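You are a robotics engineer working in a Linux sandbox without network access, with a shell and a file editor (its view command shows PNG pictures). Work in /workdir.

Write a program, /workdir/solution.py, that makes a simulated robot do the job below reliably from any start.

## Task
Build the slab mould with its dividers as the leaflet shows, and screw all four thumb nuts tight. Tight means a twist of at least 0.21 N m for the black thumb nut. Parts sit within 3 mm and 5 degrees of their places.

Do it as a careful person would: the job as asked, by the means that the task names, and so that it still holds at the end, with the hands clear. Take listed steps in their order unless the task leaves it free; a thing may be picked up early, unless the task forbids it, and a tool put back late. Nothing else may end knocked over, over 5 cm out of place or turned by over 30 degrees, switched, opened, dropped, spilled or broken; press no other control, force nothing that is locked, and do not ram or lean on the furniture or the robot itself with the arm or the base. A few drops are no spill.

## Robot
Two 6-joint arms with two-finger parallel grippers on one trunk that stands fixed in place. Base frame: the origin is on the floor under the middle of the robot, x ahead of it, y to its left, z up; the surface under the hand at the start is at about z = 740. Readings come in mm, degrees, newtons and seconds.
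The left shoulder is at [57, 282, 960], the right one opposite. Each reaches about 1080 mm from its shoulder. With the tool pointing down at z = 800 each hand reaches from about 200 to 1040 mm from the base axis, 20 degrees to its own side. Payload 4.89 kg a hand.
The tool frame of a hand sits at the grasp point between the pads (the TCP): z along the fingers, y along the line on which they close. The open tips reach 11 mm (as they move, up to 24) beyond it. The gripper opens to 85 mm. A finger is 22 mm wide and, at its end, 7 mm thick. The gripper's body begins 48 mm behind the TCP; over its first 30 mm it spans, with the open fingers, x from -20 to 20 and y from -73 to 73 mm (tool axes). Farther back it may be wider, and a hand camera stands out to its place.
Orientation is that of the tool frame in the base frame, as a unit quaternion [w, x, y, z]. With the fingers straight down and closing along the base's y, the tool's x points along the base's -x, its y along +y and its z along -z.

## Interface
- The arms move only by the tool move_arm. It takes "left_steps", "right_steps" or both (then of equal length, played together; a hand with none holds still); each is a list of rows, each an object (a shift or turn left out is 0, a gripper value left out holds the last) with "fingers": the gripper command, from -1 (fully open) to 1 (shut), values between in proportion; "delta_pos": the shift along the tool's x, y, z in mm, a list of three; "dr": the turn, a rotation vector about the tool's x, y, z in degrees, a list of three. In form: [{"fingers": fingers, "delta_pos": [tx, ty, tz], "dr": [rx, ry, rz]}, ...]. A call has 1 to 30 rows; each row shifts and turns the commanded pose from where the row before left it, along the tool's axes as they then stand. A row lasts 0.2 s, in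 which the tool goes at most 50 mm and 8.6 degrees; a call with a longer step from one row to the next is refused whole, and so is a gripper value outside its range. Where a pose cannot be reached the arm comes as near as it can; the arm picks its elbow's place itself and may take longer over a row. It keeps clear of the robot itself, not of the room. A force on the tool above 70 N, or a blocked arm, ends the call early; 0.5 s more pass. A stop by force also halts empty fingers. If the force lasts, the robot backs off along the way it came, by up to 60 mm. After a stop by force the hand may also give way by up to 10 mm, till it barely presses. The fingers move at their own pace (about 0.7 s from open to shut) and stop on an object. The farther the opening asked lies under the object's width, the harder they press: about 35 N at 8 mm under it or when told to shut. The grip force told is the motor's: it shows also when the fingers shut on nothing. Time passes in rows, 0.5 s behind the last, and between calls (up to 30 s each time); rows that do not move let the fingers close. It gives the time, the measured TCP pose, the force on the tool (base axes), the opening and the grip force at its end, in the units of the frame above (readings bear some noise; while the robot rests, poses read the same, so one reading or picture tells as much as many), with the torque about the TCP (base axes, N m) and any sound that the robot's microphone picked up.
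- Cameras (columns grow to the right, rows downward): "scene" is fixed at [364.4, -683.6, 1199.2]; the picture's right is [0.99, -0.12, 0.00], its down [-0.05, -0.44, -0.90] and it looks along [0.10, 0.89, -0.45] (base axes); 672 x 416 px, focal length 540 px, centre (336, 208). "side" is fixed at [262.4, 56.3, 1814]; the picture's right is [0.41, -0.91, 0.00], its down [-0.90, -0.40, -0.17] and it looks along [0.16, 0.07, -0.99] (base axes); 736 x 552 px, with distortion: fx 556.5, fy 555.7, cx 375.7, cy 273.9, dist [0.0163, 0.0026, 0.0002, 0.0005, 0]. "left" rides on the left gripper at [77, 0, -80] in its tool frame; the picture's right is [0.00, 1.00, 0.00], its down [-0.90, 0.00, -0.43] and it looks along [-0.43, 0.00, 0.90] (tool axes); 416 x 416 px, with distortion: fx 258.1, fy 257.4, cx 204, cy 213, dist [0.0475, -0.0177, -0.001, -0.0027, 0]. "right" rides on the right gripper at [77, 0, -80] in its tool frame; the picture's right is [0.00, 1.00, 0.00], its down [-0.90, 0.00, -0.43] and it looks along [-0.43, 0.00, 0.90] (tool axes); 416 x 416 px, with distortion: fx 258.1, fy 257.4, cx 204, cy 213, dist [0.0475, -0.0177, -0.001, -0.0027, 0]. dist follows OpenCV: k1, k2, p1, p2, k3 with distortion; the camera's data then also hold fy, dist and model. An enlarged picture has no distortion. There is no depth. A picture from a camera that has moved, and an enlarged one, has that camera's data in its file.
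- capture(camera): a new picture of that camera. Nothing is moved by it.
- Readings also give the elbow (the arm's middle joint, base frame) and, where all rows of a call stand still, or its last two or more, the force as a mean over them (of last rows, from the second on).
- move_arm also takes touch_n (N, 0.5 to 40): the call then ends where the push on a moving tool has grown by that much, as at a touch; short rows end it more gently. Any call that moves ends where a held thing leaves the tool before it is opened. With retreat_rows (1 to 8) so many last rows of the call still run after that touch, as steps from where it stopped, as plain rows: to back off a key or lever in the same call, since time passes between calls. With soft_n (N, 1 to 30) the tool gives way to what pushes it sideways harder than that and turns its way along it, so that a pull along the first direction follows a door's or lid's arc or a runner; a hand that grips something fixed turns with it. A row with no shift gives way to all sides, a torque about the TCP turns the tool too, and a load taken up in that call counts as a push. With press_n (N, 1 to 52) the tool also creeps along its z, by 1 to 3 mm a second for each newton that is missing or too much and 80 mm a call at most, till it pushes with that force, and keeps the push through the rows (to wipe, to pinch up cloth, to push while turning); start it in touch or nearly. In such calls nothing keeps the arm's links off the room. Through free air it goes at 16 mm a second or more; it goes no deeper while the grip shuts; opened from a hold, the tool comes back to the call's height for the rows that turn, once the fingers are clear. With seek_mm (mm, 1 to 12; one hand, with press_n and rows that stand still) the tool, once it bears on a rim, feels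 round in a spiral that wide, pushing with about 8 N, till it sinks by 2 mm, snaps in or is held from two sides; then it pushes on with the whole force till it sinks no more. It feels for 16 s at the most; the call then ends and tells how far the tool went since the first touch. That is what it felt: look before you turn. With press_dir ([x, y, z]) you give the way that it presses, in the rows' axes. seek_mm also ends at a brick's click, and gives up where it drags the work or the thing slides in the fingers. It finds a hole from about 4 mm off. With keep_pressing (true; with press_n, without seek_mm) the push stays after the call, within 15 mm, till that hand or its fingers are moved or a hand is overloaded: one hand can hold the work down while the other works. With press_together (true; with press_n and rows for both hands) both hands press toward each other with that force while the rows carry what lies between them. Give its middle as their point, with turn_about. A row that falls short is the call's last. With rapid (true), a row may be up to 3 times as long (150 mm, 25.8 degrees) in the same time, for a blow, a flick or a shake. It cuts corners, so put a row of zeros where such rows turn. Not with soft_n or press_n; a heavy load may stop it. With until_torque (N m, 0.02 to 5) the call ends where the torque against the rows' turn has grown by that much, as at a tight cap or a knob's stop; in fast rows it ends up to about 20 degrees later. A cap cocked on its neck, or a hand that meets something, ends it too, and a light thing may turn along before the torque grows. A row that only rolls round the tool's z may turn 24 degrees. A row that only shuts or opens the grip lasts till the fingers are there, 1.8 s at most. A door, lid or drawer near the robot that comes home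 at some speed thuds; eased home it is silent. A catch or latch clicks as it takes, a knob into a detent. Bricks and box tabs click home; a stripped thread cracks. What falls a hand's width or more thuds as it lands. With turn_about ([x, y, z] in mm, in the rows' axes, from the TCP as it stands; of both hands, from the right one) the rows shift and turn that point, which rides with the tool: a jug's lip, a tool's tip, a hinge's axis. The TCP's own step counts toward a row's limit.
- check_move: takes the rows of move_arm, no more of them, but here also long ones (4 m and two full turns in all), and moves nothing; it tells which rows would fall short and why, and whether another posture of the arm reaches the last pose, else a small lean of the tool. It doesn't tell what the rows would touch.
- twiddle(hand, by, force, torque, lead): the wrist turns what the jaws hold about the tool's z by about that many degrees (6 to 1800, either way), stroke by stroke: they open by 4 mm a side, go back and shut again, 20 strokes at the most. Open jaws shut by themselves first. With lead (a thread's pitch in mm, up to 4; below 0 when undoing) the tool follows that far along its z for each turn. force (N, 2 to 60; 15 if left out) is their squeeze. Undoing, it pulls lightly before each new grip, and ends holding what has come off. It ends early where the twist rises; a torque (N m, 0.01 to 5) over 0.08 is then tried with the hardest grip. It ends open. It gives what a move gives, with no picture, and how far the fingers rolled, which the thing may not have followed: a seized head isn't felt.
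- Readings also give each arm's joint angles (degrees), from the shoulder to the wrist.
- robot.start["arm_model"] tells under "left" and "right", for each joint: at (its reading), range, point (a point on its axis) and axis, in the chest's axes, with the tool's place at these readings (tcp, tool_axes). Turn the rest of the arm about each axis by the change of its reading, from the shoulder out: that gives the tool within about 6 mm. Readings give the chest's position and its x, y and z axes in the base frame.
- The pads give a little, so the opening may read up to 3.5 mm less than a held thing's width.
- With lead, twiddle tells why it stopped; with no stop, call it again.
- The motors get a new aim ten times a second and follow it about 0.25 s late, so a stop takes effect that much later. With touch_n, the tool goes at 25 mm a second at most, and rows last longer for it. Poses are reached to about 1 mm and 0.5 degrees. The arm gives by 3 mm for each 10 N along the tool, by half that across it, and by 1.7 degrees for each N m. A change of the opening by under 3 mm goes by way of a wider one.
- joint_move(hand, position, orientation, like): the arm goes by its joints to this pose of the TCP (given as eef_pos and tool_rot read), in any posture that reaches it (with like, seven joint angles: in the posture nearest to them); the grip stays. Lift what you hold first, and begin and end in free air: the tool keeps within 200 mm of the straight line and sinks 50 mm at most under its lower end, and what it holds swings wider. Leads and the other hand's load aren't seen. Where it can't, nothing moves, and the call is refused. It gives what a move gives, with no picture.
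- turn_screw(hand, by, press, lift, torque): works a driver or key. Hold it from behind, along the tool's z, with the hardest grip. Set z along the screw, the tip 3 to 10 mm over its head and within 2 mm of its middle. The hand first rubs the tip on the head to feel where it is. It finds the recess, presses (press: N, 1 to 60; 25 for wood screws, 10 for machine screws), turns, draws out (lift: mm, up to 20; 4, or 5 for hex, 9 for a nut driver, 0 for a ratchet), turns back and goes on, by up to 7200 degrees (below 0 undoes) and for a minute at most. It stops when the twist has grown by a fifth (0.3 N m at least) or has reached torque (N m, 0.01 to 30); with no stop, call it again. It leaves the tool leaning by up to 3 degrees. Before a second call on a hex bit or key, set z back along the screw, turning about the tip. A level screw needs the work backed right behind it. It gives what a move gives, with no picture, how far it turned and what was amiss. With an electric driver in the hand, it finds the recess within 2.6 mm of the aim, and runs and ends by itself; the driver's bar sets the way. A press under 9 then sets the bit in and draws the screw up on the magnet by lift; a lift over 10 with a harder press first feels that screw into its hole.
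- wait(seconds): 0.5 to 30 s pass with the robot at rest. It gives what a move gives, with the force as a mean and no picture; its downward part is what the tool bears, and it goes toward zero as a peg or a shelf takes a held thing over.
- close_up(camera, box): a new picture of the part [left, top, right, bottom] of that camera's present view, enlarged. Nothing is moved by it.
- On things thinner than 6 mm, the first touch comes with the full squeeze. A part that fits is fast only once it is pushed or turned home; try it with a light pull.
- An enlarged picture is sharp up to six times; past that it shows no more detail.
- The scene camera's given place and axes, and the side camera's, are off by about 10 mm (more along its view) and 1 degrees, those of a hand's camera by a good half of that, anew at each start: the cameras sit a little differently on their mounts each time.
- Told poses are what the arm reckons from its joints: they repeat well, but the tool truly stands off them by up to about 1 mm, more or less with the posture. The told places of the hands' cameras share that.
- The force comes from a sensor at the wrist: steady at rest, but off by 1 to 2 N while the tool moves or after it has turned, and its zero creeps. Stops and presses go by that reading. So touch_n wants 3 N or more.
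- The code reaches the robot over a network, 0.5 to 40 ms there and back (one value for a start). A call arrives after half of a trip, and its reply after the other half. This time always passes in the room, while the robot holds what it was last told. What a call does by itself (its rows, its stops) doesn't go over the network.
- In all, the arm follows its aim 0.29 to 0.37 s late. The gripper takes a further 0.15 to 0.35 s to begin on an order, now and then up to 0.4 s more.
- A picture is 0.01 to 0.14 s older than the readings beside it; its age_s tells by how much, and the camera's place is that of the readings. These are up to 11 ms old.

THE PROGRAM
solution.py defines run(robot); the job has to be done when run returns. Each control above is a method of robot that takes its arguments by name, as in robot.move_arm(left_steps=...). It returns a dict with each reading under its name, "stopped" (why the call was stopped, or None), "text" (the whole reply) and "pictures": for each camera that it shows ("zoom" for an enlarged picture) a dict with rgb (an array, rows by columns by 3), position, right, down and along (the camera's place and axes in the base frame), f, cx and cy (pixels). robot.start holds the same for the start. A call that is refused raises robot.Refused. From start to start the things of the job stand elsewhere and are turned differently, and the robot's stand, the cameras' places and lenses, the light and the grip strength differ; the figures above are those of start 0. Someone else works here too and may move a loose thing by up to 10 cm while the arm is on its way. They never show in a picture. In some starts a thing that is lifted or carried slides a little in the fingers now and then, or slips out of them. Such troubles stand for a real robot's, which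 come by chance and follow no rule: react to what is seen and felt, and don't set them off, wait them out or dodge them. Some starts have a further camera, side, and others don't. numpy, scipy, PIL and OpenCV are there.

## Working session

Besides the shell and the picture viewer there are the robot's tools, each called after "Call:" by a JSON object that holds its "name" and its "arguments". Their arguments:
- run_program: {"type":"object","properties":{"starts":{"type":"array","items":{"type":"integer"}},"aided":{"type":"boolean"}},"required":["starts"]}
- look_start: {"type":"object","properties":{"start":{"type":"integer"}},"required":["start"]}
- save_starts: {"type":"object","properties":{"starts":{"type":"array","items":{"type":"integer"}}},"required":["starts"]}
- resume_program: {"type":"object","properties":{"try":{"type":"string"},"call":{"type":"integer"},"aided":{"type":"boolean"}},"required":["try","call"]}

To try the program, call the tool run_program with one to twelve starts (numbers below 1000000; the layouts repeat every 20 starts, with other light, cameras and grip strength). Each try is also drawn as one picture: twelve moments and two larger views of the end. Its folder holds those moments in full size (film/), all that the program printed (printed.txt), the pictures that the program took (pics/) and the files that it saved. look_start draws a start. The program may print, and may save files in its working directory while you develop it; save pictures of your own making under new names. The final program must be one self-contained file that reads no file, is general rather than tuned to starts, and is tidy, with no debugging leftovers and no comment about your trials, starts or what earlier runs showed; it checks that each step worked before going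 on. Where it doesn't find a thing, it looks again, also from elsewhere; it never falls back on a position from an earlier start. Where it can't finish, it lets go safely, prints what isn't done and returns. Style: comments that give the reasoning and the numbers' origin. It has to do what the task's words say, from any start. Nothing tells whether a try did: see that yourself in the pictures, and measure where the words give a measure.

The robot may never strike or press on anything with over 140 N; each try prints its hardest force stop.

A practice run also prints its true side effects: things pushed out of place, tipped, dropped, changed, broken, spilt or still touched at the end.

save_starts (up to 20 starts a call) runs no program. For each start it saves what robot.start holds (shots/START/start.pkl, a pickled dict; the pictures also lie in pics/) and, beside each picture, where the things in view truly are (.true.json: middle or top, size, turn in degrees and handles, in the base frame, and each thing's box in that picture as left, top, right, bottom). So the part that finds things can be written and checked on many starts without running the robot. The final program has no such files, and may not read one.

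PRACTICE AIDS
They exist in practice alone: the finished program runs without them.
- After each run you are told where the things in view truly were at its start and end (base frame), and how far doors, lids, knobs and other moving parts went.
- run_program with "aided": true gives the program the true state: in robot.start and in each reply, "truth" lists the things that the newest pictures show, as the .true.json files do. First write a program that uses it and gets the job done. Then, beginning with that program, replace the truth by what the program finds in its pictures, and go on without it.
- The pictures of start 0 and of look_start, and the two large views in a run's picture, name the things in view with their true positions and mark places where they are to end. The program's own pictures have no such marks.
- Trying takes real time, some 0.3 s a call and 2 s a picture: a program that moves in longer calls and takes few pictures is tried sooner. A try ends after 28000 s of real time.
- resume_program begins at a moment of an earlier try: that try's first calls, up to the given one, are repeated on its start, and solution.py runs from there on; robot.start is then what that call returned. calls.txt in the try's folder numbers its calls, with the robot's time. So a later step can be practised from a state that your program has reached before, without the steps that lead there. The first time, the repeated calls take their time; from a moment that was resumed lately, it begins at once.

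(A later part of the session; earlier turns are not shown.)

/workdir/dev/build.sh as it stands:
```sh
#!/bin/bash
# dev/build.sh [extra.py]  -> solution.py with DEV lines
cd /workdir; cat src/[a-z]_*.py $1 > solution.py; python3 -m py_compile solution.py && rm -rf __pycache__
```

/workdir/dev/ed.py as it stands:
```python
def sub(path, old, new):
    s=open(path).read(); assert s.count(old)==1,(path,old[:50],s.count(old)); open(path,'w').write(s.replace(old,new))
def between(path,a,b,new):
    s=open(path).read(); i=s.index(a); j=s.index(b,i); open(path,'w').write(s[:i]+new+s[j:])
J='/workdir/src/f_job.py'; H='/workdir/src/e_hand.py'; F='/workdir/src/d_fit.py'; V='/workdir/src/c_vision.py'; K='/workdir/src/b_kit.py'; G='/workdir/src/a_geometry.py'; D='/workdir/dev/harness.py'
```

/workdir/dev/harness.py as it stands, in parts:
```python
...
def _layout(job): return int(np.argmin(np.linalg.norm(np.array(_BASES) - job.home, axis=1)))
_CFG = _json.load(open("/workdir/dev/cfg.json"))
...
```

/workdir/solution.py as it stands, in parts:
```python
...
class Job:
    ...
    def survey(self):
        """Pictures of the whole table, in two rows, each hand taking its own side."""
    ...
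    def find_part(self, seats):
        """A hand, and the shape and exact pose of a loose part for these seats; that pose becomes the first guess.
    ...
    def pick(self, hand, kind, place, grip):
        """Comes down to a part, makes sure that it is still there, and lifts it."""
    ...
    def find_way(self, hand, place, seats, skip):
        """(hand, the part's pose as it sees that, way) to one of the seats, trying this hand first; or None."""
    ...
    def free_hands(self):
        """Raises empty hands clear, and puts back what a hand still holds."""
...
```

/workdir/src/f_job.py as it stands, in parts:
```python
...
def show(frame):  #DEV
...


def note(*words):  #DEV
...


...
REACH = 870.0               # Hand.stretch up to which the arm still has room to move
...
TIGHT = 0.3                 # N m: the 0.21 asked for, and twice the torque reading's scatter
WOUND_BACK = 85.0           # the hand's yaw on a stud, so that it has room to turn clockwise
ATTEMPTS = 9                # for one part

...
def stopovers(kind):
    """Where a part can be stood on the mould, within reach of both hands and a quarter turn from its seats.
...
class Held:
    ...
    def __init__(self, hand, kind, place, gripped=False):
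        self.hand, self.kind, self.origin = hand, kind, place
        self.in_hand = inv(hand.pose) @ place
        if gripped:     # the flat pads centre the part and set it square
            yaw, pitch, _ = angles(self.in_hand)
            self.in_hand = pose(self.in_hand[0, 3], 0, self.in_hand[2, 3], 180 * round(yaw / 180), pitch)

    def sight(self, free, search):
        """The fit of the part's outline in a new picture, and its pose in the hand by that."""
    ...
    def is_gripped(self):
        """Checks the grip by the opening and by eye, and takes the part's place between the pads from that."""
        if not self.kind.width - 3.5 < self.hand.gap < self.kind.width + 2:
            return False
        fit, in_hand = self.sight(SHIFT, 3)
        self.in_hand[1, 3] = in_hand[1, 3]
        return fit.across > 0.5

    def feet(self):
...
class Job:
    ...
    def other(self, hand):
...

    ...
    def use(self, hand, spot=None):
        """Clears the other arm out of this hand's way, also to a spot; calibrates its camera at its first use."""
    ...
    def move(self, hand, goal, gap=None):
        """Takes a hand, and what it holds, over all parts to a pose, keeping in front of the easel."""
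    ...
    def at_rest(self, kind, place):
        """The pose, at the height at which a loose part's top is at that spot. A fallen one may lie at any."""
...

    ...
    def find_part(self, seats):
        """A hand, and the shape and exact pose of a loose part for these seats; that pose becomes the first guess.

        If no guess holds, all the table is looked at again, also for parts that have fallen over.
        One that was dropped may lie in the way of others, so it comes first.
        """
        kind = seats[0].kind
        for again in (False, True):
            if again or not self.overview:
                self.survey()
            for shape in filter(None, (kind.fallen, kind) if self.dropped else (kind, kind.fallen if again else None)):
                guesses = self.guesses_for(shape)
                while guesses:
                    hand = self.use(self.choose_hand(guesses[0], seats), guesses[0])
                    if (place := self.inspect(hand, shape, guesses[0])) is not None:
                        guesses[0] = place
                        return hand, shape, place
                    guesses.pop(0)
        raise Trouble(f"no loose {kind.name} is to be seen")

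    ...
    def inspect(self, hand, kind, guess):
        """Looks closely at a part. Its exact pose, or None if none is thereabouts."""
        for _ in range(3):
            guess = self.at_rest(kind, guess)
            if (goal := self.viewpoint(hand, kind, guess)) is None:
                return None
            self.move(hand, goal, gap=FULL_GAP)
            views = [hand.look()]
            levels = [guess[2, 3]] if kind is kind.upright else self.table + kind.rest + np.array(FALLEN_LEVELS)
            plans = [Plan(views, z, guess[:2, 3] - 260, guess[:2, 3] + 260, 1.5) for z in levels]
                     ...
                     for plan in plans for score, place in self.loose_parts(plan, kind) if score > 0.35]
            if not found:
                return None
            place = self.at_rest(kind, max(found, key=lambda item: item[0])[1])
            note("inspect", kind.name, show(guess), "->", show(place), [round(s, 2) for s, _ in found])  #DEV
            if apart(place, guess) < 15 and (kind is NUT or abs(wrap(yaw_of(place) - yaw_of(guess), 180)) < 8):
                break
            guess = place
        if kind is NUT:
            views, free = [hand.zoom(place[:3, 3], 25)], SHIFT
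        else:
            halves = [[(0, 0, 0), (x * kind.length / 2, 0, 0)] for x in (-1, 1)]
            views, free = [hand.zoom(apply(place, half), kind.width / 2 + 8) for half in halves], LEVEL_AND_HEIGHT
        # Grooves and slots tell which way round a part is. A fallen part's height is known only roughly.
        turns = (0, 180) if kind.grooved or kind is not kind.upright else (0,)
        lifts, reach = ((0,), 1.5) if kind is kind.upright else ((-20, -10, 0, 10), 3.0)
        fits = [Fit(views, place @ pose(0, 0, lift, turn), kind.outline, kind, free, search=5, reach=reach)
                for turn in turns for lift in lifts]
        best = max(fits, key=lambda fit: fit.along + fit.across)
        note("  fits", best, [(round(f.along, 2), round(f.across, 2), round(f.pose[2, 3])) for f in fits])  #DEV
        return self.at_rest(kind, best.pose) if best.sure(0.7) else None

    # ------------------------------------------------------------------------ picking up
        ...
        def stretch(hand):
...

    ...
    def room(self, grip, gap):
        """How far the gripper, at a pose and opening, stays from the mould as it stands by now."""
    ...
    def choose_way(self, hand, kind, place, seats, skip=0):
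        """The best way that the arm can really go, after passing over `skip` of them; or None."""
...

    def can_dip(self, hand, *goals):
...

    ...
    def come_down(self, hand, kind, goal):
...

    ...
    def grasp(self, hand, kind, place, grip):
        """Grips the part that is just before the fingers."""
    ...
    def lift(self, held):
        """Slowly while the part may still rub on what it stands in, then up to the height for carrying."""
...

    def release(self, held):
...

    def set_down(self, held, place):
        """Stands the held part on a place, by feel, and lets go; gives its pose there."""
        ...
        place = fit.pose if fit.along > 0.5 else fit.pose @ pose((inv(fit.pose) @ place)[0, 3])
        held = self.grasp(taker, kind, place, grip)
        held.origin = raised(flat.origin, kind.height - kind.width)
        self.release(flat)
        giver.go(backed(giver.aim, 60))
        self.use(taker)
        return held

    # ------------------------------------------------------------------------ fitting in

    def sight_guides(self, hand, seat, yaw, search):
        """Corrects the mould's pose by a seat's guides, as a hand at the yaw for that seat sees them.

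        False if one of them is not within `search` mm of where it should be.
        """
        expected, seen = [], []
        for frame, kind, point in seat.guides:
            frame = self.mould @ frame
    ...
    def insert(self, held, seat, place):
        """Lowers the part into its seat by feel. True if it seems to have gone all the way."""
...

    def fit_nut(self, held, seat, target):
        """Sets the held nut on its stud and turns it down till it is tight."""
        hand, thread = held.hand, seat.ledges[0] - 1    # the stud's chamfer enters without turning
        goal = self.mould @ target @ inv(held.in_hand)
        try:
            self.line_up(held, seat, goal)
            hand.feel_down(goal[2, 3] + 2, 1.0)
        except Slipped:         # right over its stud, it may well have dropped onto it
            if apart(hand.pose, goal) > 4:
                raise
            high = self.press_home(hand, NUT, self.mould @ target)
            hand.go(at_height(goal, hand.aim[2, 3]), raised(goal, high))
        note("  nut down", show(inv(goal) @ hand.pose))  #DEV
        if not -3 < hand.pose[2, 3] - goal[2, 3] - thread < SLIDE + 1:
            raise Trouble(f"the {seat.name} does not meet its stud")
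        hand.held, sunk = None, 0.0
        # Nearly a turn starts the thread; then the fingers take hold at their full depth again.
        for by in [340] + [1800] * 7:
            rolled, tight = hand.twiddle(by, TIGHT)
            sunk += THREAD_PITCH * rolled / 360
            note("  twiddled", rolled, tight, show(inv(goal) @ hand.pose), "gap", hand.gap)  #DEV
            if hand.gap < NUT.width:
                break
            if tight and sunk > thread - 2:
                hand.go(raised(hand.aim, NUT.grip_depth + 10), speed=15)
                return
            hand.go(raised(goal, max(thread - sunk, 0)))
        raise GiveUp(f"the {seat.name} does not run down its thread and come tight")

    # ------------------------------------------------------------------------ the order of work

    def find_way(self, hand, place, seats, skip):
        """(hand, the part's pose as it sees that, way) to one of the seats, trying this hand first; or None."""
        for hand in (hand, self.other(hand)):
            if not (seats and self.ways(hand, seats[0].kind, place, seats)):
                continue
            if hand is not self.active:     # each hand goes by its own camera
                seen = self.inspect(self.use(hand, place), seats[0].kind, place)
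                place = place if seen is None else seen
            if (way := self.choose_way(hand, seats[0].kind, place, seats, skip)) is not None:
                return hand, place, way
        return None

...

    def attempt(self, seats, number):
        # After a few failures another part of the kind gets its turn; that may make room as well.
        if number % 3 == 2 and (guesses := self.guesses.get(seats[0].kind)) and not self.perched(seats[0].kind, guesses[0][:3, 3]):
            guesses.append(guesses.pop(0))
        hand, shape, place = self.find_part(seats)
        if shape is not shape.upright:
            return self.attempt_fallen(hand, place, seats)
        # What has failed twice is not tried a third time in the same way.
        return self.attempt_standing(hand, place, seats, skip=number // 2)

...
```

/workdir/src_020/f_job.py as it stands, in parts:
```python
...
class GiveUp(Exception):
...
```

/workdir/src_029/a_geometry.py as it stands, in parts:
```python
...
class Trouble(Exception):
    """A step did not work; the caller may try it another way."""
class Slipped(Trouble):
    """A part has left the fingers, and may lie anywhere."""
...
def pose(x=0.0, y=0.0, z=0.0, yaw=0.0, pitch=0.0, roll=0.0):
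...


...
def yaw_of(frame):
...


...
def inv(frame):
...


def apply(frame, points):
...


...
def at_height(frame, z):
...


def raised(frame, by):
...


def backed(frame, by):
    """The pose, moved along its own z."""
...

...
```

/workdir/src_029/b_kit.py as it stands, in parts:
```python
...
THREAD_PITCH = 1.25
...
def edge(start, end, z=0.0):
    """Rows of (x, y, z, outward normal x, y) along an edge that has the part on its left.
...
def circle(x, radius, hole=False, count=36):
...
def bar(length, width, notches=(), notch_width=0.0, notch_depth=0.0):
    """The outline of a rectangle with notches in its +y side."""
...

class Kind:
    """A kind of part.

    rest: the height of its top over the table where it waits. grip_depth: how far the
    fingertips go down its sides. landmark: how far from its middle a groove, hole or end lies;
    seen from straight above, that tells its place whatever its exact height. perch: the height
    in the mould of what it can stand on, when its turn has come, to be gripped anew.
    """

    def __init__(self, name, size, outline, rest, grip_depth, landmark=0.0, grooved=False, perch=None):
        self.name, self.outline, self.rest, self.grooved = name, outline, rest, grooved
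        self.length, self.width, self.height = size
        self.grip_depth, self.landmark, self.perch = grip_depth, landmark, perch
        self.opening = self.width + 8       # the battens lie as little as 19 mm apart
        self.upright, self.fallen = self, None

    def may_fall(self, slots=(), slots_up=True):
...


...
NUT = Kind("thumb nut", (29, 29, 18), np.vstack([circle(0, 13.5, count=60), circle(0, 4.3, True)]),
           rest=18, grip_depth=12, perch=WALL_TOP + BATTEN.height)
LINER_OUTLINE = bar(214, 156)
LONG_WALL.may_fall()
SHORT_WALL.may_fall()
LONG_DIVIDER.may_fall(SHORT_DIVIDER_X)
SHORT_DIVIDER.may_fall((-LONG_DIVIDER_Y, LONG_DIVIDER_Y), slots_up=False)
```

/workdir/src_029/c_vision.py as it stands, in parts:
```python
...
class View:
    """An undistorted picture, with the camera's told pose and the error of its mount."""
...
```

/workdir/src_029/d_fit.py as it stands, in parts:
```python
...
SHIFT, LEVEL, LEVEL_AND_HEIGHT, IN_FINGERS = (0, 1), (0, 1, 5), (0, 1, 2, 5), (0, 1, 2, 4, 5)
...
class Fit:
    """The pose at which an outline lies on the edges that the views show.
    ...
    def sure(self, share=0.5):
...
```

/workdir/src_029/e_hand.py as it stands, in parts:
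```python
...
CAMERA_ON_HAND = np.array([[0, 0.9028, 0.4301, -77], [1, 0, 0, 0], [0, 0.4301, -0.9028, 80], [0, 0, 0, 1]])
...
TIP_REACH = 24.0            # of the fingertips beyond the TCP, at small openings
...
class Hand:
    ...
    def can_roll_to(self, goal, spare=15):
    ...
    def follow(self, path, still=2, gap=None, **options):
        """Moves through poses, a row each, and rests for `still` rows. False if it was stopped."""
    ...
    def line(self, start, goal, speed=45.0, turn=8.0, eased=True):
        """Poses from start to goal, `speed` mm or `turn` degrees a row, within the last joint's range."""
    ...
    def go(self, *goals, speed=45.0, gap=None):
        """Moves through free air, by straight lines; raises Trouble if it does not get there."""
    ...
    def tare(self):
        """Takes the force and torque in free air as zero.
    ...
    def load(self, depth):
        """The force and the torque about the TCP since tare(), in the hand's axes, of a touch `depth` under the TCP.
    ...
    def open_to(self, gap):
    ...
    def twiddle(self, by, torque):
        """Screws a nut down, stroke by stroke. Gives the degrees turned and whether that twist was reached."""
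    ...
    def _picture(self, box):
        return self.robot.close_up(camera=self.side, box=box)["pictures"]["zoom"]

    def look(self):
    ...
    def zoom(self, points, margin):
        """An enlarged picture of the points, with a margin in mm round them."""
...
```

```bash
cd /workdir
python3 - <<'E'
import sys; sys.path.insert(0,'dev')
from ed import *
sub(K,'''LINER_OUTLINE = bar(214, 156)
''','''LINER_OUTLINE = bar(214, 156)
# A nut that was dropped may lie with its boss up, or on its rim; there its frame has its origin
# over the middle of the knob, and the boss toward -x.
NUT_BOSS_UP = Kind("upturned thumb nut", (29, 29, 18),
                   np.vstack([circle(0, 13.5, count=60) - [0, 0, 5, 0, 0], circle(0, 8.5), circle(0, 4.3, True)]),
                   rest=18, grip_depth=17)
NUT_ON_RIM = Kind("thumb nut on its rim", (18, 29, 29),
                  np.vstack([rim_side(-5.5, 5.5, 14.5), rim_side(-11, -7, 9), rim_end(6.5, 13.5), rim_end(-11.5, 8.5)]),
                  rest=29, grip_depth=22)
NUT_BOSS_UP.upright = NUT_ON_RIM.upright = NUT
''')
sub(K,'''class Kind:
''','''def rim_side(start, end, radius):
    """The two sides of a round stretch of a nut that lies on its rim."""
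    return np.vstack([edge((start, -radius), (end, -radius), -14.5), edge((end, radius), (start, radius), -14.5)])


def rim_end(x, radius):
    """The upper half of one of that nut's end faces."""
    turn = np.linspace(0.5, math.pi - 0.5, 16)
    return np.array([(x, radius * math.cos(a), radius * math.sin(a) - 14.5, np.sign(x), 0) for a in turn])


class Kind:
''')
sub(J,'''            self.in_hand = pose(self.in_hand[0, 3], 0, self.in_hand[2, 3], 180 * round(yaw / 180), pitch)
''','''            yaw = yaw if kind is NUT else 180 * round(yaw / 180)
            self.in_hand = pose(self.in_hand[0, 3], 0, self.in_hand[2, 3], yaw, pitch)
''')
sub(J,'''            return False
        fit, in_hand = self.sight(SHIFT, 3)
''','''            return False
        if self.kind in (NUT_BOSS_UP, NUT_ON_RIM):      # their outlines hold only from above
            return True
        fit, in_hand = self.sight(SHIFT, 3)
''')
# inspect gives the shape too
sub(J,'''                    if (place := self.inspect(hand, shape, guesses[0])) is not None:
                        guesses[0] = place
                        return hand, shape, place
''','''                    if (seen := self.inspect(hand, shape, guesses[0])) is not None:
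                        guesses[0] = seen[1]
                        return hand, *seen
''')
sub(J,'''        """Looks closely at a part. Its exact pose, or None if none is thereabouts."""''','''        """Looks closely at a part. Its shape and exact pose, or None if none is thereabouts."""''')
between(J,'''        if kind is NUT:
            views, free = [hand.zoom(place[:3, 3], 25)], SHIFT''','''        # Grooves and slots tell''','''        if kind is NUT:
            return self.inspect_nut(hand, place)
        halves = [[(0, 0, 0), (x * kind.length / 2, 0, 0)] for x in (-1, 1)]
        views = [hand.zoom(apply(place, half), kind.width / 2 + 8) for half in halves]
''')
sub(J,'kind.outline, kind, free, search=5, reach=reach)','kind.outline, kind, LEVEL_AND_HEIGHT, search=5, reach=reach)')
sub(J,'''        return self.at_rest(kind, best.pose) if best.sure(0.7) else None
''','''        return (kind, self.at_rest(kind, best.pose)) if best.sure(0.7) else None

    def inspect_nut(self, hand, place):
        """How the nut lies that is under the camera, and its exact pose; None if it is no nut."""
        views = [hand.zoom(place[:3, 3], 25)]
        fit = Fit(views, place, NUT.outline, NUT, SHIFT, search=5)
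        note("  nut", fit)  #DEV
        if fit.sure(0.7):
            boss = Fit(views, fit.pose, circle(0, 8.5), NUT, SHIFT)
            note("  boss", boss)  #DEV
            return NUT_BOSS_UP if boss.sure(0.5) else NUT, fit.pose
        top = raised(place, NUT_ON_RIM.height - NUT.height)
        fits = [Fit(views, top @ pose(yaw=turn), NUT_ON_RIM.outline, NUT, LEVEL, search=6) for turn in range(0, 360, 20)]
        best = max(fits, key=lambda fit: fit.along + fit.across)
        note("  rim", best, [round(f.along + f.across, 2) for f in fits])  #DEV
        return (NUT_ON_RIM, best.pose) if best.sure(0.6) else None
''')
sub(J,'''                place = place if seen is None else seen
''','''                place = place if seen is None else seen[1]
''')
sub(J,'''    # ------------------------------------------------------------------------ fitting in
''','''    def pass_nut(self, held, kind, giving, taking):
        """The other hand takes a nut by its knob, one finger going between this hand's two."""
        giver, taker = held.hand, self.other(held.hand)
        self.move(self.use(giver), giving)
        taker.go(backed(taking, 80), gap=kind.opening)
        taker.go(backed(taking, 30), speed=20)
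        taken = self.grasp(taker, kind, taking @ pose(z=kind.grip_depth - TIP_REACH), pose(z=TIP_REACH - kind.grip_depth))
        taken.origin = at_height(held.origin, self.table + kind.rest)
        self.release(held)
        giver.go(backed(giver.aim, 60))
        self.use(taker)
        return taken

    def turn_nut(self, held):
        """Hands a tumbled nut over, a quarter turn each time, till a hand holds it boss down.

        One hand grips along its axis and one across; they lean by 45 degrees, each to its own side.
        """
        side = held.hand.outward * (1 if held.kind is NUT_BOSS_UP else -1)     # of the one that grips along it
        knob = pose(self.home[0] + 20, np.clip(held.hand.aim[1, 3], -200, 280), self.table + 210)
        along = knob @ pose(roll=-45 * side) @ pose(z=18.5)     # the knob's middle lies that far before the TCP
        across = knob @ pose(roll=45 * side) @ pose(z=16.5, yaw=90 * side)
        if held.kind is NUT_BOSS_UP:
            held = self.pass_nut(held, NUT_ON_RIM, along, across @ pose(yaw=180))
        return self.pass_nut(held, NUT, across @ pose(yaw=yaw_of(held.in_hand)), along)

    # ------------------------------------------------------------------------ fitting in
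''')
between(J,'''        hand.held, sunk = None, 0.0
''','''    # ------------------------------------------------------------------------ the order of work''','''        self.start_thread(hand, seat)
        hand.open_to(NUT.opening)
        hand.held, sunk = None, THREAD_PITCH * FIRST_TURN / 360
        for _ in range(7):
            # Each time the hand is wound back, and takes hold at its full depth again.
            hand.go(raised(goal, max(thread - sunk, 0)))
            rolled, tight = hand.twiddle(1800, TIGHT)
            sunk += THREAD_PITCH * rolled / 360
            note("  twiddled", rolled, tight, show(inv(goal) @ hand.pose), "gap", hand.gap)  #DEV
            if hand.gap < NUT.width:
                raise Slipped(f"the {seat.name} has come off its stud")
            if tight and sunk > thread - 2:
                hand.go(raised(hand.aim, NUT.grip_depth + 10), speed=15)
                return
        raise GiveUp(f"the {seat.name} does not run down its thread and come tight")

''')
sub(J,'''    def fit_nut(self, held, seat, target):
''','''    def start_thread(self, hand, seat):
        """Turns a nut that bears on its stud, without letting go, till a light pull shows that the thread has it."""
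        touching = hand.aim
        for push in (0.5, 1.5, 2.5):    # mm, of 3 N each
            start = raised(touching, -push)
            turned = start @ pose(z=-THREAD_PITCH * FIRST_TURN / 360, yaw=-FIRST_TURN)
            hand.follow([start] + hand.line(start, turned))
            hand.follow([raised(turned, push + 1)])
            hand.tare()
            hand.follow([raised(hand.aim, 1.5)], still=3)
            note("  pull", show(inv(touching) @ hand.pose), np.round(hand.load(0)[0], 1))  #DEV
            if hand.load(0)[0][2] < -2.0:
                hand.follow([turned])
                return
            hand.follow(hand.line(hand.aim, touching @ pose(yaw=15)) + hand.line(touching @ pose(yaw=15), touching))
        raise Trouble(f"the thread does not take the {seat.name}")

    def fit_nut(self, held, seat, target):
''')
sub(J,'''ATTEMPTS = 9 ''','''FIRST_TURN = 150.0          # of a nut, before it is let go; the thread takes it within 30 degrees
ATTEMPTS = 9 ''')
sub(J,'''    def attempt(self, seats, number):
''','''    def attempt_tumbled(self, hand, kind, place):
        """Takes a nut that lies on its rim or boss up, and stands it on a batten the right way up."""
        grips = [pose(0, 0, TIP_REACH - kind.grip_depth, yaw) for yaw in range(0, 360, 180 if kind is NUT_ON_RIM else 45)]
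        for giver, grip in itertools.product((hand, self.other(hand)), sorted(grips, key=lambda g: abs(yaw_of(place @ g)))):
            goal = place @ grip
            if (giver.stretch(goal) < REACH and giver.can_roll_to(goal) and self.room(goal, kind.opening) > 3
                    and self.can_dip(self.use(giver, place), goal)):
                break
        else:
            self.guesses[NUT].append(self.guesses[NUT].pop(0))
            raise Trouble(f"neither hand finds a way to take the {kind.name}")
        note("== tumbled", kind.name, giver.side, show(place), show(grip))  #DEV
        self.come_down(giver, kind, raised(goal, kind.grip_depth + 12))
        held = self.turn_nut(self.lift(self.grasp(giver, kind, place, grip)))
        if (way := self.choose_way(held.hand, NUT, None, stopovers(NUT))) is None:
            raise Trouble(f"the {held.hand.side} hand finds no place to stand the thumb nut")
        self.guesses[NUT][0] = self.set_down(held, self.mould @ way[2])

    def attempt(self, seats, number):
''')
sub(J,'''        if shape is not shape.upright:
            return self.attempt_fallen''','''        if shape in (NUT_BOSS_UP, NUT_ON_RIM):
            return self.attempt_tumbled(hand, shape, place)
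        if shape is not shape.upright:
            return self.attempt_fallen''')
sub(H,'''        return self.robot.close_up(camera=self.side, box=box)["pictures"]["zoom"]
''','''        r = self.robot.close_up(camera=self.side, box=box)  #DEV
        v = View(r["pictures"]["zoom"], self.mount, self.gains)  #DEV
        d = v.told @ inv(CAMERA_ON_HAND)  #DEV
        if _CFG.get("told"): note("  told", self.side, show(self.pose), np.round(d[:3, 3] - self.pose[:3, 3], 2), show(inv(self.pose) @ d), np.round(np.array(r[self.side + "_eef_pos"]) - self.pose[:3, 3], 2) if self.side + "_eef_pos" in r else "")  #DEV
        return r["pictures"]["zoom"]  #DEV
        return self.robot.close_up(camera=self.side, box=box)["pictures"]["zoom"]
''')
E
grep -n "def grasp" -A 24 src/f_job.py
```

```text
539:    def grasp(self, hand, kind, place, grip):
540-        """Grips the part that is just before the fingers."""
541-        goal = place @ grip
542-        above = backed(goal, kind.grip_depth + 12)
543-        hand.go(above)
544-        hand.align(above, np.array([[-30, 0, -TIP_REACH], [30, 0, -TIP_REACH]]), 0.5)
545-        if kind.height < kind.grip_depth:
546-            # A sheet that lies flat: the tips feel for what it lies on, and leave room for their swing.
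547-            if hand.feel(goal, 1.5, touch=4):
548-                hand.go(raised(hand.aim, 2.5))
549-        elif hand.feel(goal, 4, touch=6):
550-            raise Trouble(f"the fingers met something on their way to the {kind.name}")
551-        hand.open_to(0)
552-        held = Held(hand, kind, place, gripped=True)
553-        if not held.is_gripped():
554-            hand.open_to(kind.opening)
555-            hand.go(above)
556-            raise Trouble(f"the fingers missed the {kind.name}")
557-        note("  in hand", show(held.in_hand))  #DEV
558-        hand.held = held
559-        return held
560-
561-    def lift(self, held):
562-        """Slowly while the part may still rub on what it stands in, then up to the height for carrying."""
563-        hand = held.hand
```

```bash
cd /workdir && cat > dev/x_nut3.py <<'E'
job.use(job.right); job.use(job.left); job.survey()
_CFG["told"]=False
L=_layout(job)
NUT.perch=0.0
def tumble(seats,boss_up,yaw):
    for n in range(3):
        try:
            hand,shape,place=job.find_part(seats)
            hand,place,(grip,seat,target)=job.find_way(hand,place,seats,0)
            held=job.pick(hand,NUT,place,grip); break
        except Trouble as e:
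            note("!! pre",e); job.free_hands()
    side=hand.outward
    knob=pose(job.home[0]+20,np.clip(hand.aim[1,3],-200,280),job.table+210)
    along=knob@pose(roll=-45*side)@pose(z=18.5); across=knob@pose(roll=45*side)@pose(z=16.5,yaw=90*side)
    o=held.origin
    held=job.pass_nut(held,NUT_ON_RIM,along,across)
    if boss_up: held=job.pass_nut(held,NUT_BOSS_UP,across@pose(yaw=180),along)
    job.use(held.hand,o)
    job.guesses[NUT][0]=at_height(job.set_down(held,pose(*o[:2,3],job.table+held.kind.rest,yaw)@pose(yaw=yaw_of(held.in_hand))),job.table+18)
    job.free_hands()
    note("LAID",held.kind.name,show(o))
def stop(*a):
    note("READY TO FIT"); raise Trouble("fake")
for k,(up,yaw) in enumerate([(L%2==0,20*(L%5)-40),(L%2==1,60-30*(L%5))]):
    tumble(job.steps[5+k],up,yaw)
    for n in range(3):
        try:
            job.free_hands()
            hand,shape,place=job.find_part(job.steps[5+k])
            note("FOUND",shape.name,show(place),"call",robot.n)
            if shape is NUT: break
            job.attempt_tumbled(hand,shape,place)
        except Trouble as e: note("!! failure",e)
    hand,place,(grip,seat,target)=job.find_way(hand,place,job.steps[5+k],0)
    held=job.pick(hand,NUT,place,grip)
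    job.set_down(held,pose(*apply(job.mould,[0,40-80*k,18]),yaw_of(held.in_hand)))
    job.guesses[NUT].pop(0); job.free_hands()
    note("CASE DONE",k)
E
echo '{"exec":"/workdir/dev/x_nut3.py","told":true}' > dev/cfg.json; dev/build.sh dev/harness.py; python3 -c "import ast;ast.parse(open('solution.py').read())"
```

```text
(no output)
```

Call:
{"name": "run_program", "arguments": {"starts": [6,7,54,5], "aided": true}}

```text
start 6: the program ran to its end; ended at 252 s after 200 calls; force stops 0; side effects: none; picture: runs/032_start6/film.png
truly, at the start (base frame, mm): mould base middle [535.0, 30.0, 782.0], turned -97.0 degrees; long mould wall middle [431.0, 459.0, 762.0], turned 17.0 degrees; short mould wall middle [550.0, 311.0, 762.0], turned -79.0 degrees; long divider middle [536.0, -331.0, 783.0], turned -9.0 degrees; dark batten middle [358.0, 213.0, 747.0], turned -9.0 degrees; long mould wall middle [599.0, 370.0, 762.0], turned -1.0 degrees; short mould wall middle [562.0, 226.0, 762.0], turned -88.0 degrees; long divider middle [531.0, -367.0, 783.0], turned -9.0 degrees; dark batten middle [286.0, 86.0, 747.0], turned -3.0 degrees; short divider middle [558.0, -189.0, 783.0], turned -9.0 degrees; short divider middle [553.0, -224.0, 783.0], turned -9.0 degrees; short divider middle [547.0, -260.0, 783.0], turned -9.0 degrees; short divider middle [542.0, -296.0, 783.0], turned -9.0 degrees; black thumb nut middle [357.0, -84.0, 749.0], turned -84.0 degrees; black thumb nut middle [408.0, -263.0, 749.0], turned 122.0 degrees; black thumb nut middle [428.0, 247.0, 749.0], turned -41.0 degrees
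truly, at the end (base frame, mm): mould base middle [535.0, 30.0, 782.0], turned -97.0 degrees; long mould wall middle [431.0, 459.0, 762.0], turned 17.0 degrees; short mould wall middle [550.0, 311.0, 762.0], turned -79.0 degrees; long divider middle [536.0, -331.0, 783.0], turned -9.0 degrees; dark batten middle [358.0, 213.0, 747.0], turned -9.0 degrees; long mould wall middle [599.0, 370.0, 762.0], turned -1.0 degrees; short mould wall middle [562.0, 226.0, 762.0], turned -88.0 degrees; long divider middle [531.0, -367.0, 783.0], turned -9.0 degrees; dark batten middle [286.0, 86.0, 747.0], turned -3.0 degrees; short divider middle [558.0, -189.0, 783.0], turned -9.0 degrees; short divider middle [553.0, -224.0, 783.0], turned -9.0 degrees; short divider middle [547.0, -260.0, 783.0], turned -9.0 degrees; short divider middle [542.0, -296.0, 783.0], turned -9.0 degrees; black thumb nut middle [357.0, -84.0, 749.0], turned -84.0 degrees; black thumb nut middle [408.0, -263.0, 749.0], turned 122.0 degrees; black thumb nut middle [429.0, 246.0, 749.0], turned -158.0 degrees
^^^^^^^^^^^^^^^^^^^^^^^^^^^^^^^^^^
  File "<string>", line 36, in <module>
  File "solution.py", line 1360, in pick
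    raise Trouble(f"the {kind.name} is no longer where it was seen")
<run_path>.Trouble: the thumb nut is no longer where it was seen

start 7: the program ran to its end; ended at 456 s after 304 calls; force stops 0; side effects: none; picture: runs/032_start7/film.png
truly, at the start (base frame, mm): mould base middle [470.0, 131.0, 782.0], turned -83.0 degrees; long mould wall middle [407.0, 518.0, 762.0], turned 175.0 degrees; short mould wall middle [493.0, 383.0, 762.0], turned -88.0 degrees; long divider middle [517.0, -220.0, 783.0], turned -6.0 degrees; dark batten middle [313.0, 316.0, 747.0], turned -4.0 degrees; long mould wall middle [413.0, 459.0, 762.0], turned 0.0 degrees; short mould wall middle [452.0, 316.0, 762.0], turned -92.0 degrees; long divider middle [513.0, -256.0, 783.0], turned -6.0 degrees; dark batten middle [241.0, 227.0, 747.0], turned -5.0 degrees; short divider middle [531.0, -77.0, 783.0], turned -6.0 degrees; short divider middle [528.0, -112.0, 783.0], turned -6.0 degrees; short divider middle [524.0, -148.0, 783.0], turned -6.0 degrees; short divider middle [520.0, -184.0, 783.0], turned -6.0 degrees; black thumb nut middle [322.0, -124.0, 749.0], turned 151.0 degrees; black thumb nut middle [325.0, -201.0, 749.0], turned -126.0 degrees; black thumb nut middle [311.0, 72.0, 749.0], turned 76.0 degrees
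truly, at the end (base frame, mm): mould base middle [470.0, 131.0, 782.0], turned -83.0 degrees; long mould wall middle [407.0, 518.0, 762.0], turned 175.0 degrees; short mould wall middle [493.0, 383.0, 762.0], turned -88.0 degrees; long divider middle [517.0, -220.0, 783.0], turned -6.0 degrees; dark batten middle [313.0, 316.0, 747.0], turned -4.0 degrees; long mould wall middle [413.0, 459.0, 762.0], turned 0.0 degrees; short mould wall middle [452.0, 316.0, 762.0], turned -92.0 degrees; long divider middle [513.0, -256.0, 783.0], turned -6.0 degrees; dark batten middle [241.0, 227.0, 747.0], turned -5.0 degrees; short divider middle [531.0, -77.0, 783.0], turned -6.0 degrees; short divider middle [528.0, -112.0, 783.0], turned -6.0 degrees; short divider middle [524.0, -148.0, 783.0], turned -6.0 degrees; short divider middle [520.0, -184.0, 783.0], turned -6.0 degrees; black thumb nut middle [320.0, -123.0, 749.0], turned 29.0 degrees; black thumb nut middle [325.0, -201.0, 749.0], turned -126.0 degrees; black thumb nut middle [483.0, 2.0, 766.0], turned 25.0 degrees
^^^^^^^^^^^^^^^^^^^^^^^^^^^^^^^^^^
  File "<string>", line 36, in <module>
  File "solution.py", line 1360, in pick
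    raise Trouble(f"the {kind.name} is no longer where it was seen")
<run_path>.Trouble: the thumb nut is no longer where it was seen

start 54: the program ran to its end; ended at 274 s after 210 calls; force stops 0; side effects: none; picture: runs/032_start54/film.png
truly, at the start (base frame, mm): mould base middle [476.0, 135.0, 782.0], turned 91.0 degrees; long mould wall middle [432.0, 565.0, 762.0], turned -12.0 degrees; short mould wall middle [350.0, 379.0, 762.0], turned -90.0 degrees; long divider middle [461.0, -248.0, 783.0], turned -11.0 degrees; dark batten middle [314.0, 174.0, 747.0], turned -3.0 degrees; long mould wall middle [397.0, 466.0, 762.0], turned 5.0 degrees; short mould wall middle [469.0, 332.0, 762.0], turned -84.0 degrees; long divider middle [455.0, -283.0, 783.0], turned -11.0 degrees; dark batten middle [261.0, 227.0, 747.0], turned -2.0 degrees; short divider middle [488.0, -106.0, 783.0], turned -11.0 degrees; short divider middle [481.0, -142.0, 783.0], turned -11.0 degrees; short divider middle [475.0, -177.0, 783.0], turned -11.0 degrees; short divider middle [468.0, -213.0, 783.0], turned -11.0 degrees; black thumb nut middle [276.0, -4.0, 749.0], turned -154.0 degrees; black thumb nut middle [306.0, -167.0, 749.0], turned 83.0 degrees; black thumb nut middle [225.0, 89.0, 749.0], turned -19.0 degrees
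truly, at the end (base frame, mm): 
^^^^^^^^^^^^^^^^^^^^^^^^^^^^^^^^^^
  File "<string>", line 36, in <module>
  File "solution.py", line 1360, in pick
    raise Trouble(f"the {kind.name} is no longer where it was seen")
<run_path>.Trouble: the thumb nut is no longer where it was seen

start 5: the program ran to its end; ended at 479 s after 309 calls; force stops 0; side effects: none; picture: runs/032_start5/film.png
truly, at the start (base frame, mm): mould base middle [597.0, 137.0, 782.0], turned -96.0 degrees; long mould wall middle [568.0, 576.0, 762.0], turned -24.0 degrees; short mould wall middle [545.0, 393.0, 762.0], turned -95.0 degrees; long divider middle [526.0, -226.0, 783.0], turned 4.0 degrees; dark batten middle [438.0, 161.0, 747.0], turned 0.0 degrees; long mould wall middle [517.0, 450.0, 762.0], turned 4.0 degrees; short mould wall middle [580.0, 329.0, 762.0], turned -83.0 degrees; long divider middle [529.0, -262.0, 783.0], turned 4.0 degrees; dark batten middle [373.0, 155.0, 747.0], turned -175.0 degrees; short divider middle [516.0, -82.0, 783.0], turned 4.0 degrees; short divider middle [518.0, -118.0, 783.0], turned 4.0 degrees; short divider middle [521.0, -154.0, 783.0], turned 4.0 degrees; short divider middle [524.0, -190.0, 783.0], turned 4.0 degrees; black thumb nut middle [422.0, -7.0, 749.0], turned -180.0 degrees; black thumb nut middle [706.0, -61.0, 749.0], turned 163.0 degrees; black thumb nut middle [366.0, -193.0, 749.0], turned -54.0 degrees
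truly, at the end (base frame, mm): mould base middle [597.0, 137.0, 782.0], turned -96.0 degrees; long mould wall middle [568.0, 576.0, 762.0], turned -24.0 degrees; short mould wall middle [545.0, 393.0, 762.0], turned -95.0 degrees; long divider middle [526.0, -226.0, 783.0], turned 4.0 degrees; dark batten middle [438.0, 161.0, 747.0], turned 0.0 degrees; long mould wall middle [517.0, 450.0, 762.0], turned 4.0 degrees; short mould wall middle [580.0, 329.0, 762.0], turned -83.0 degrees; long divider middle [529.0, -262.0, 783.0], turned 4.0 degrees; dark batten middle [373.0, 155.0, 747.0], turned -175.0 degrees; short divider middle [516.0, -82.0, 783.0], turned 4.0 degrees; short divider middle [518.0, -118.0, 783.0], turned 4.0 degrees; short divider middle [521.0, -154.0, 783.0], turned 4.0 degrees; short divider middle [524.0, -190.0, 783.0], turned 4.0 degrees; black thumb nut middle [558.0, 140.0, 766.0], turned 53.0 degrees; black thumb nut middle [706.0, -61.0, 749.0], turned 163.0 degrees; black thumb nut middle [366.0, -193.0, 749.0], turned -54.0 degrees
^^^^^^^^^^^^^^^^^^^^^^^^^^^^^^^^^^
  File "<string>", line 36, in <module>
  File "solution.py", line 1360, in pick
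    raise Trouble(f"the {kind.name} is no longer where it was seen")
<run_path>.Trouble: the thumb nut is no longer where it was seen
```

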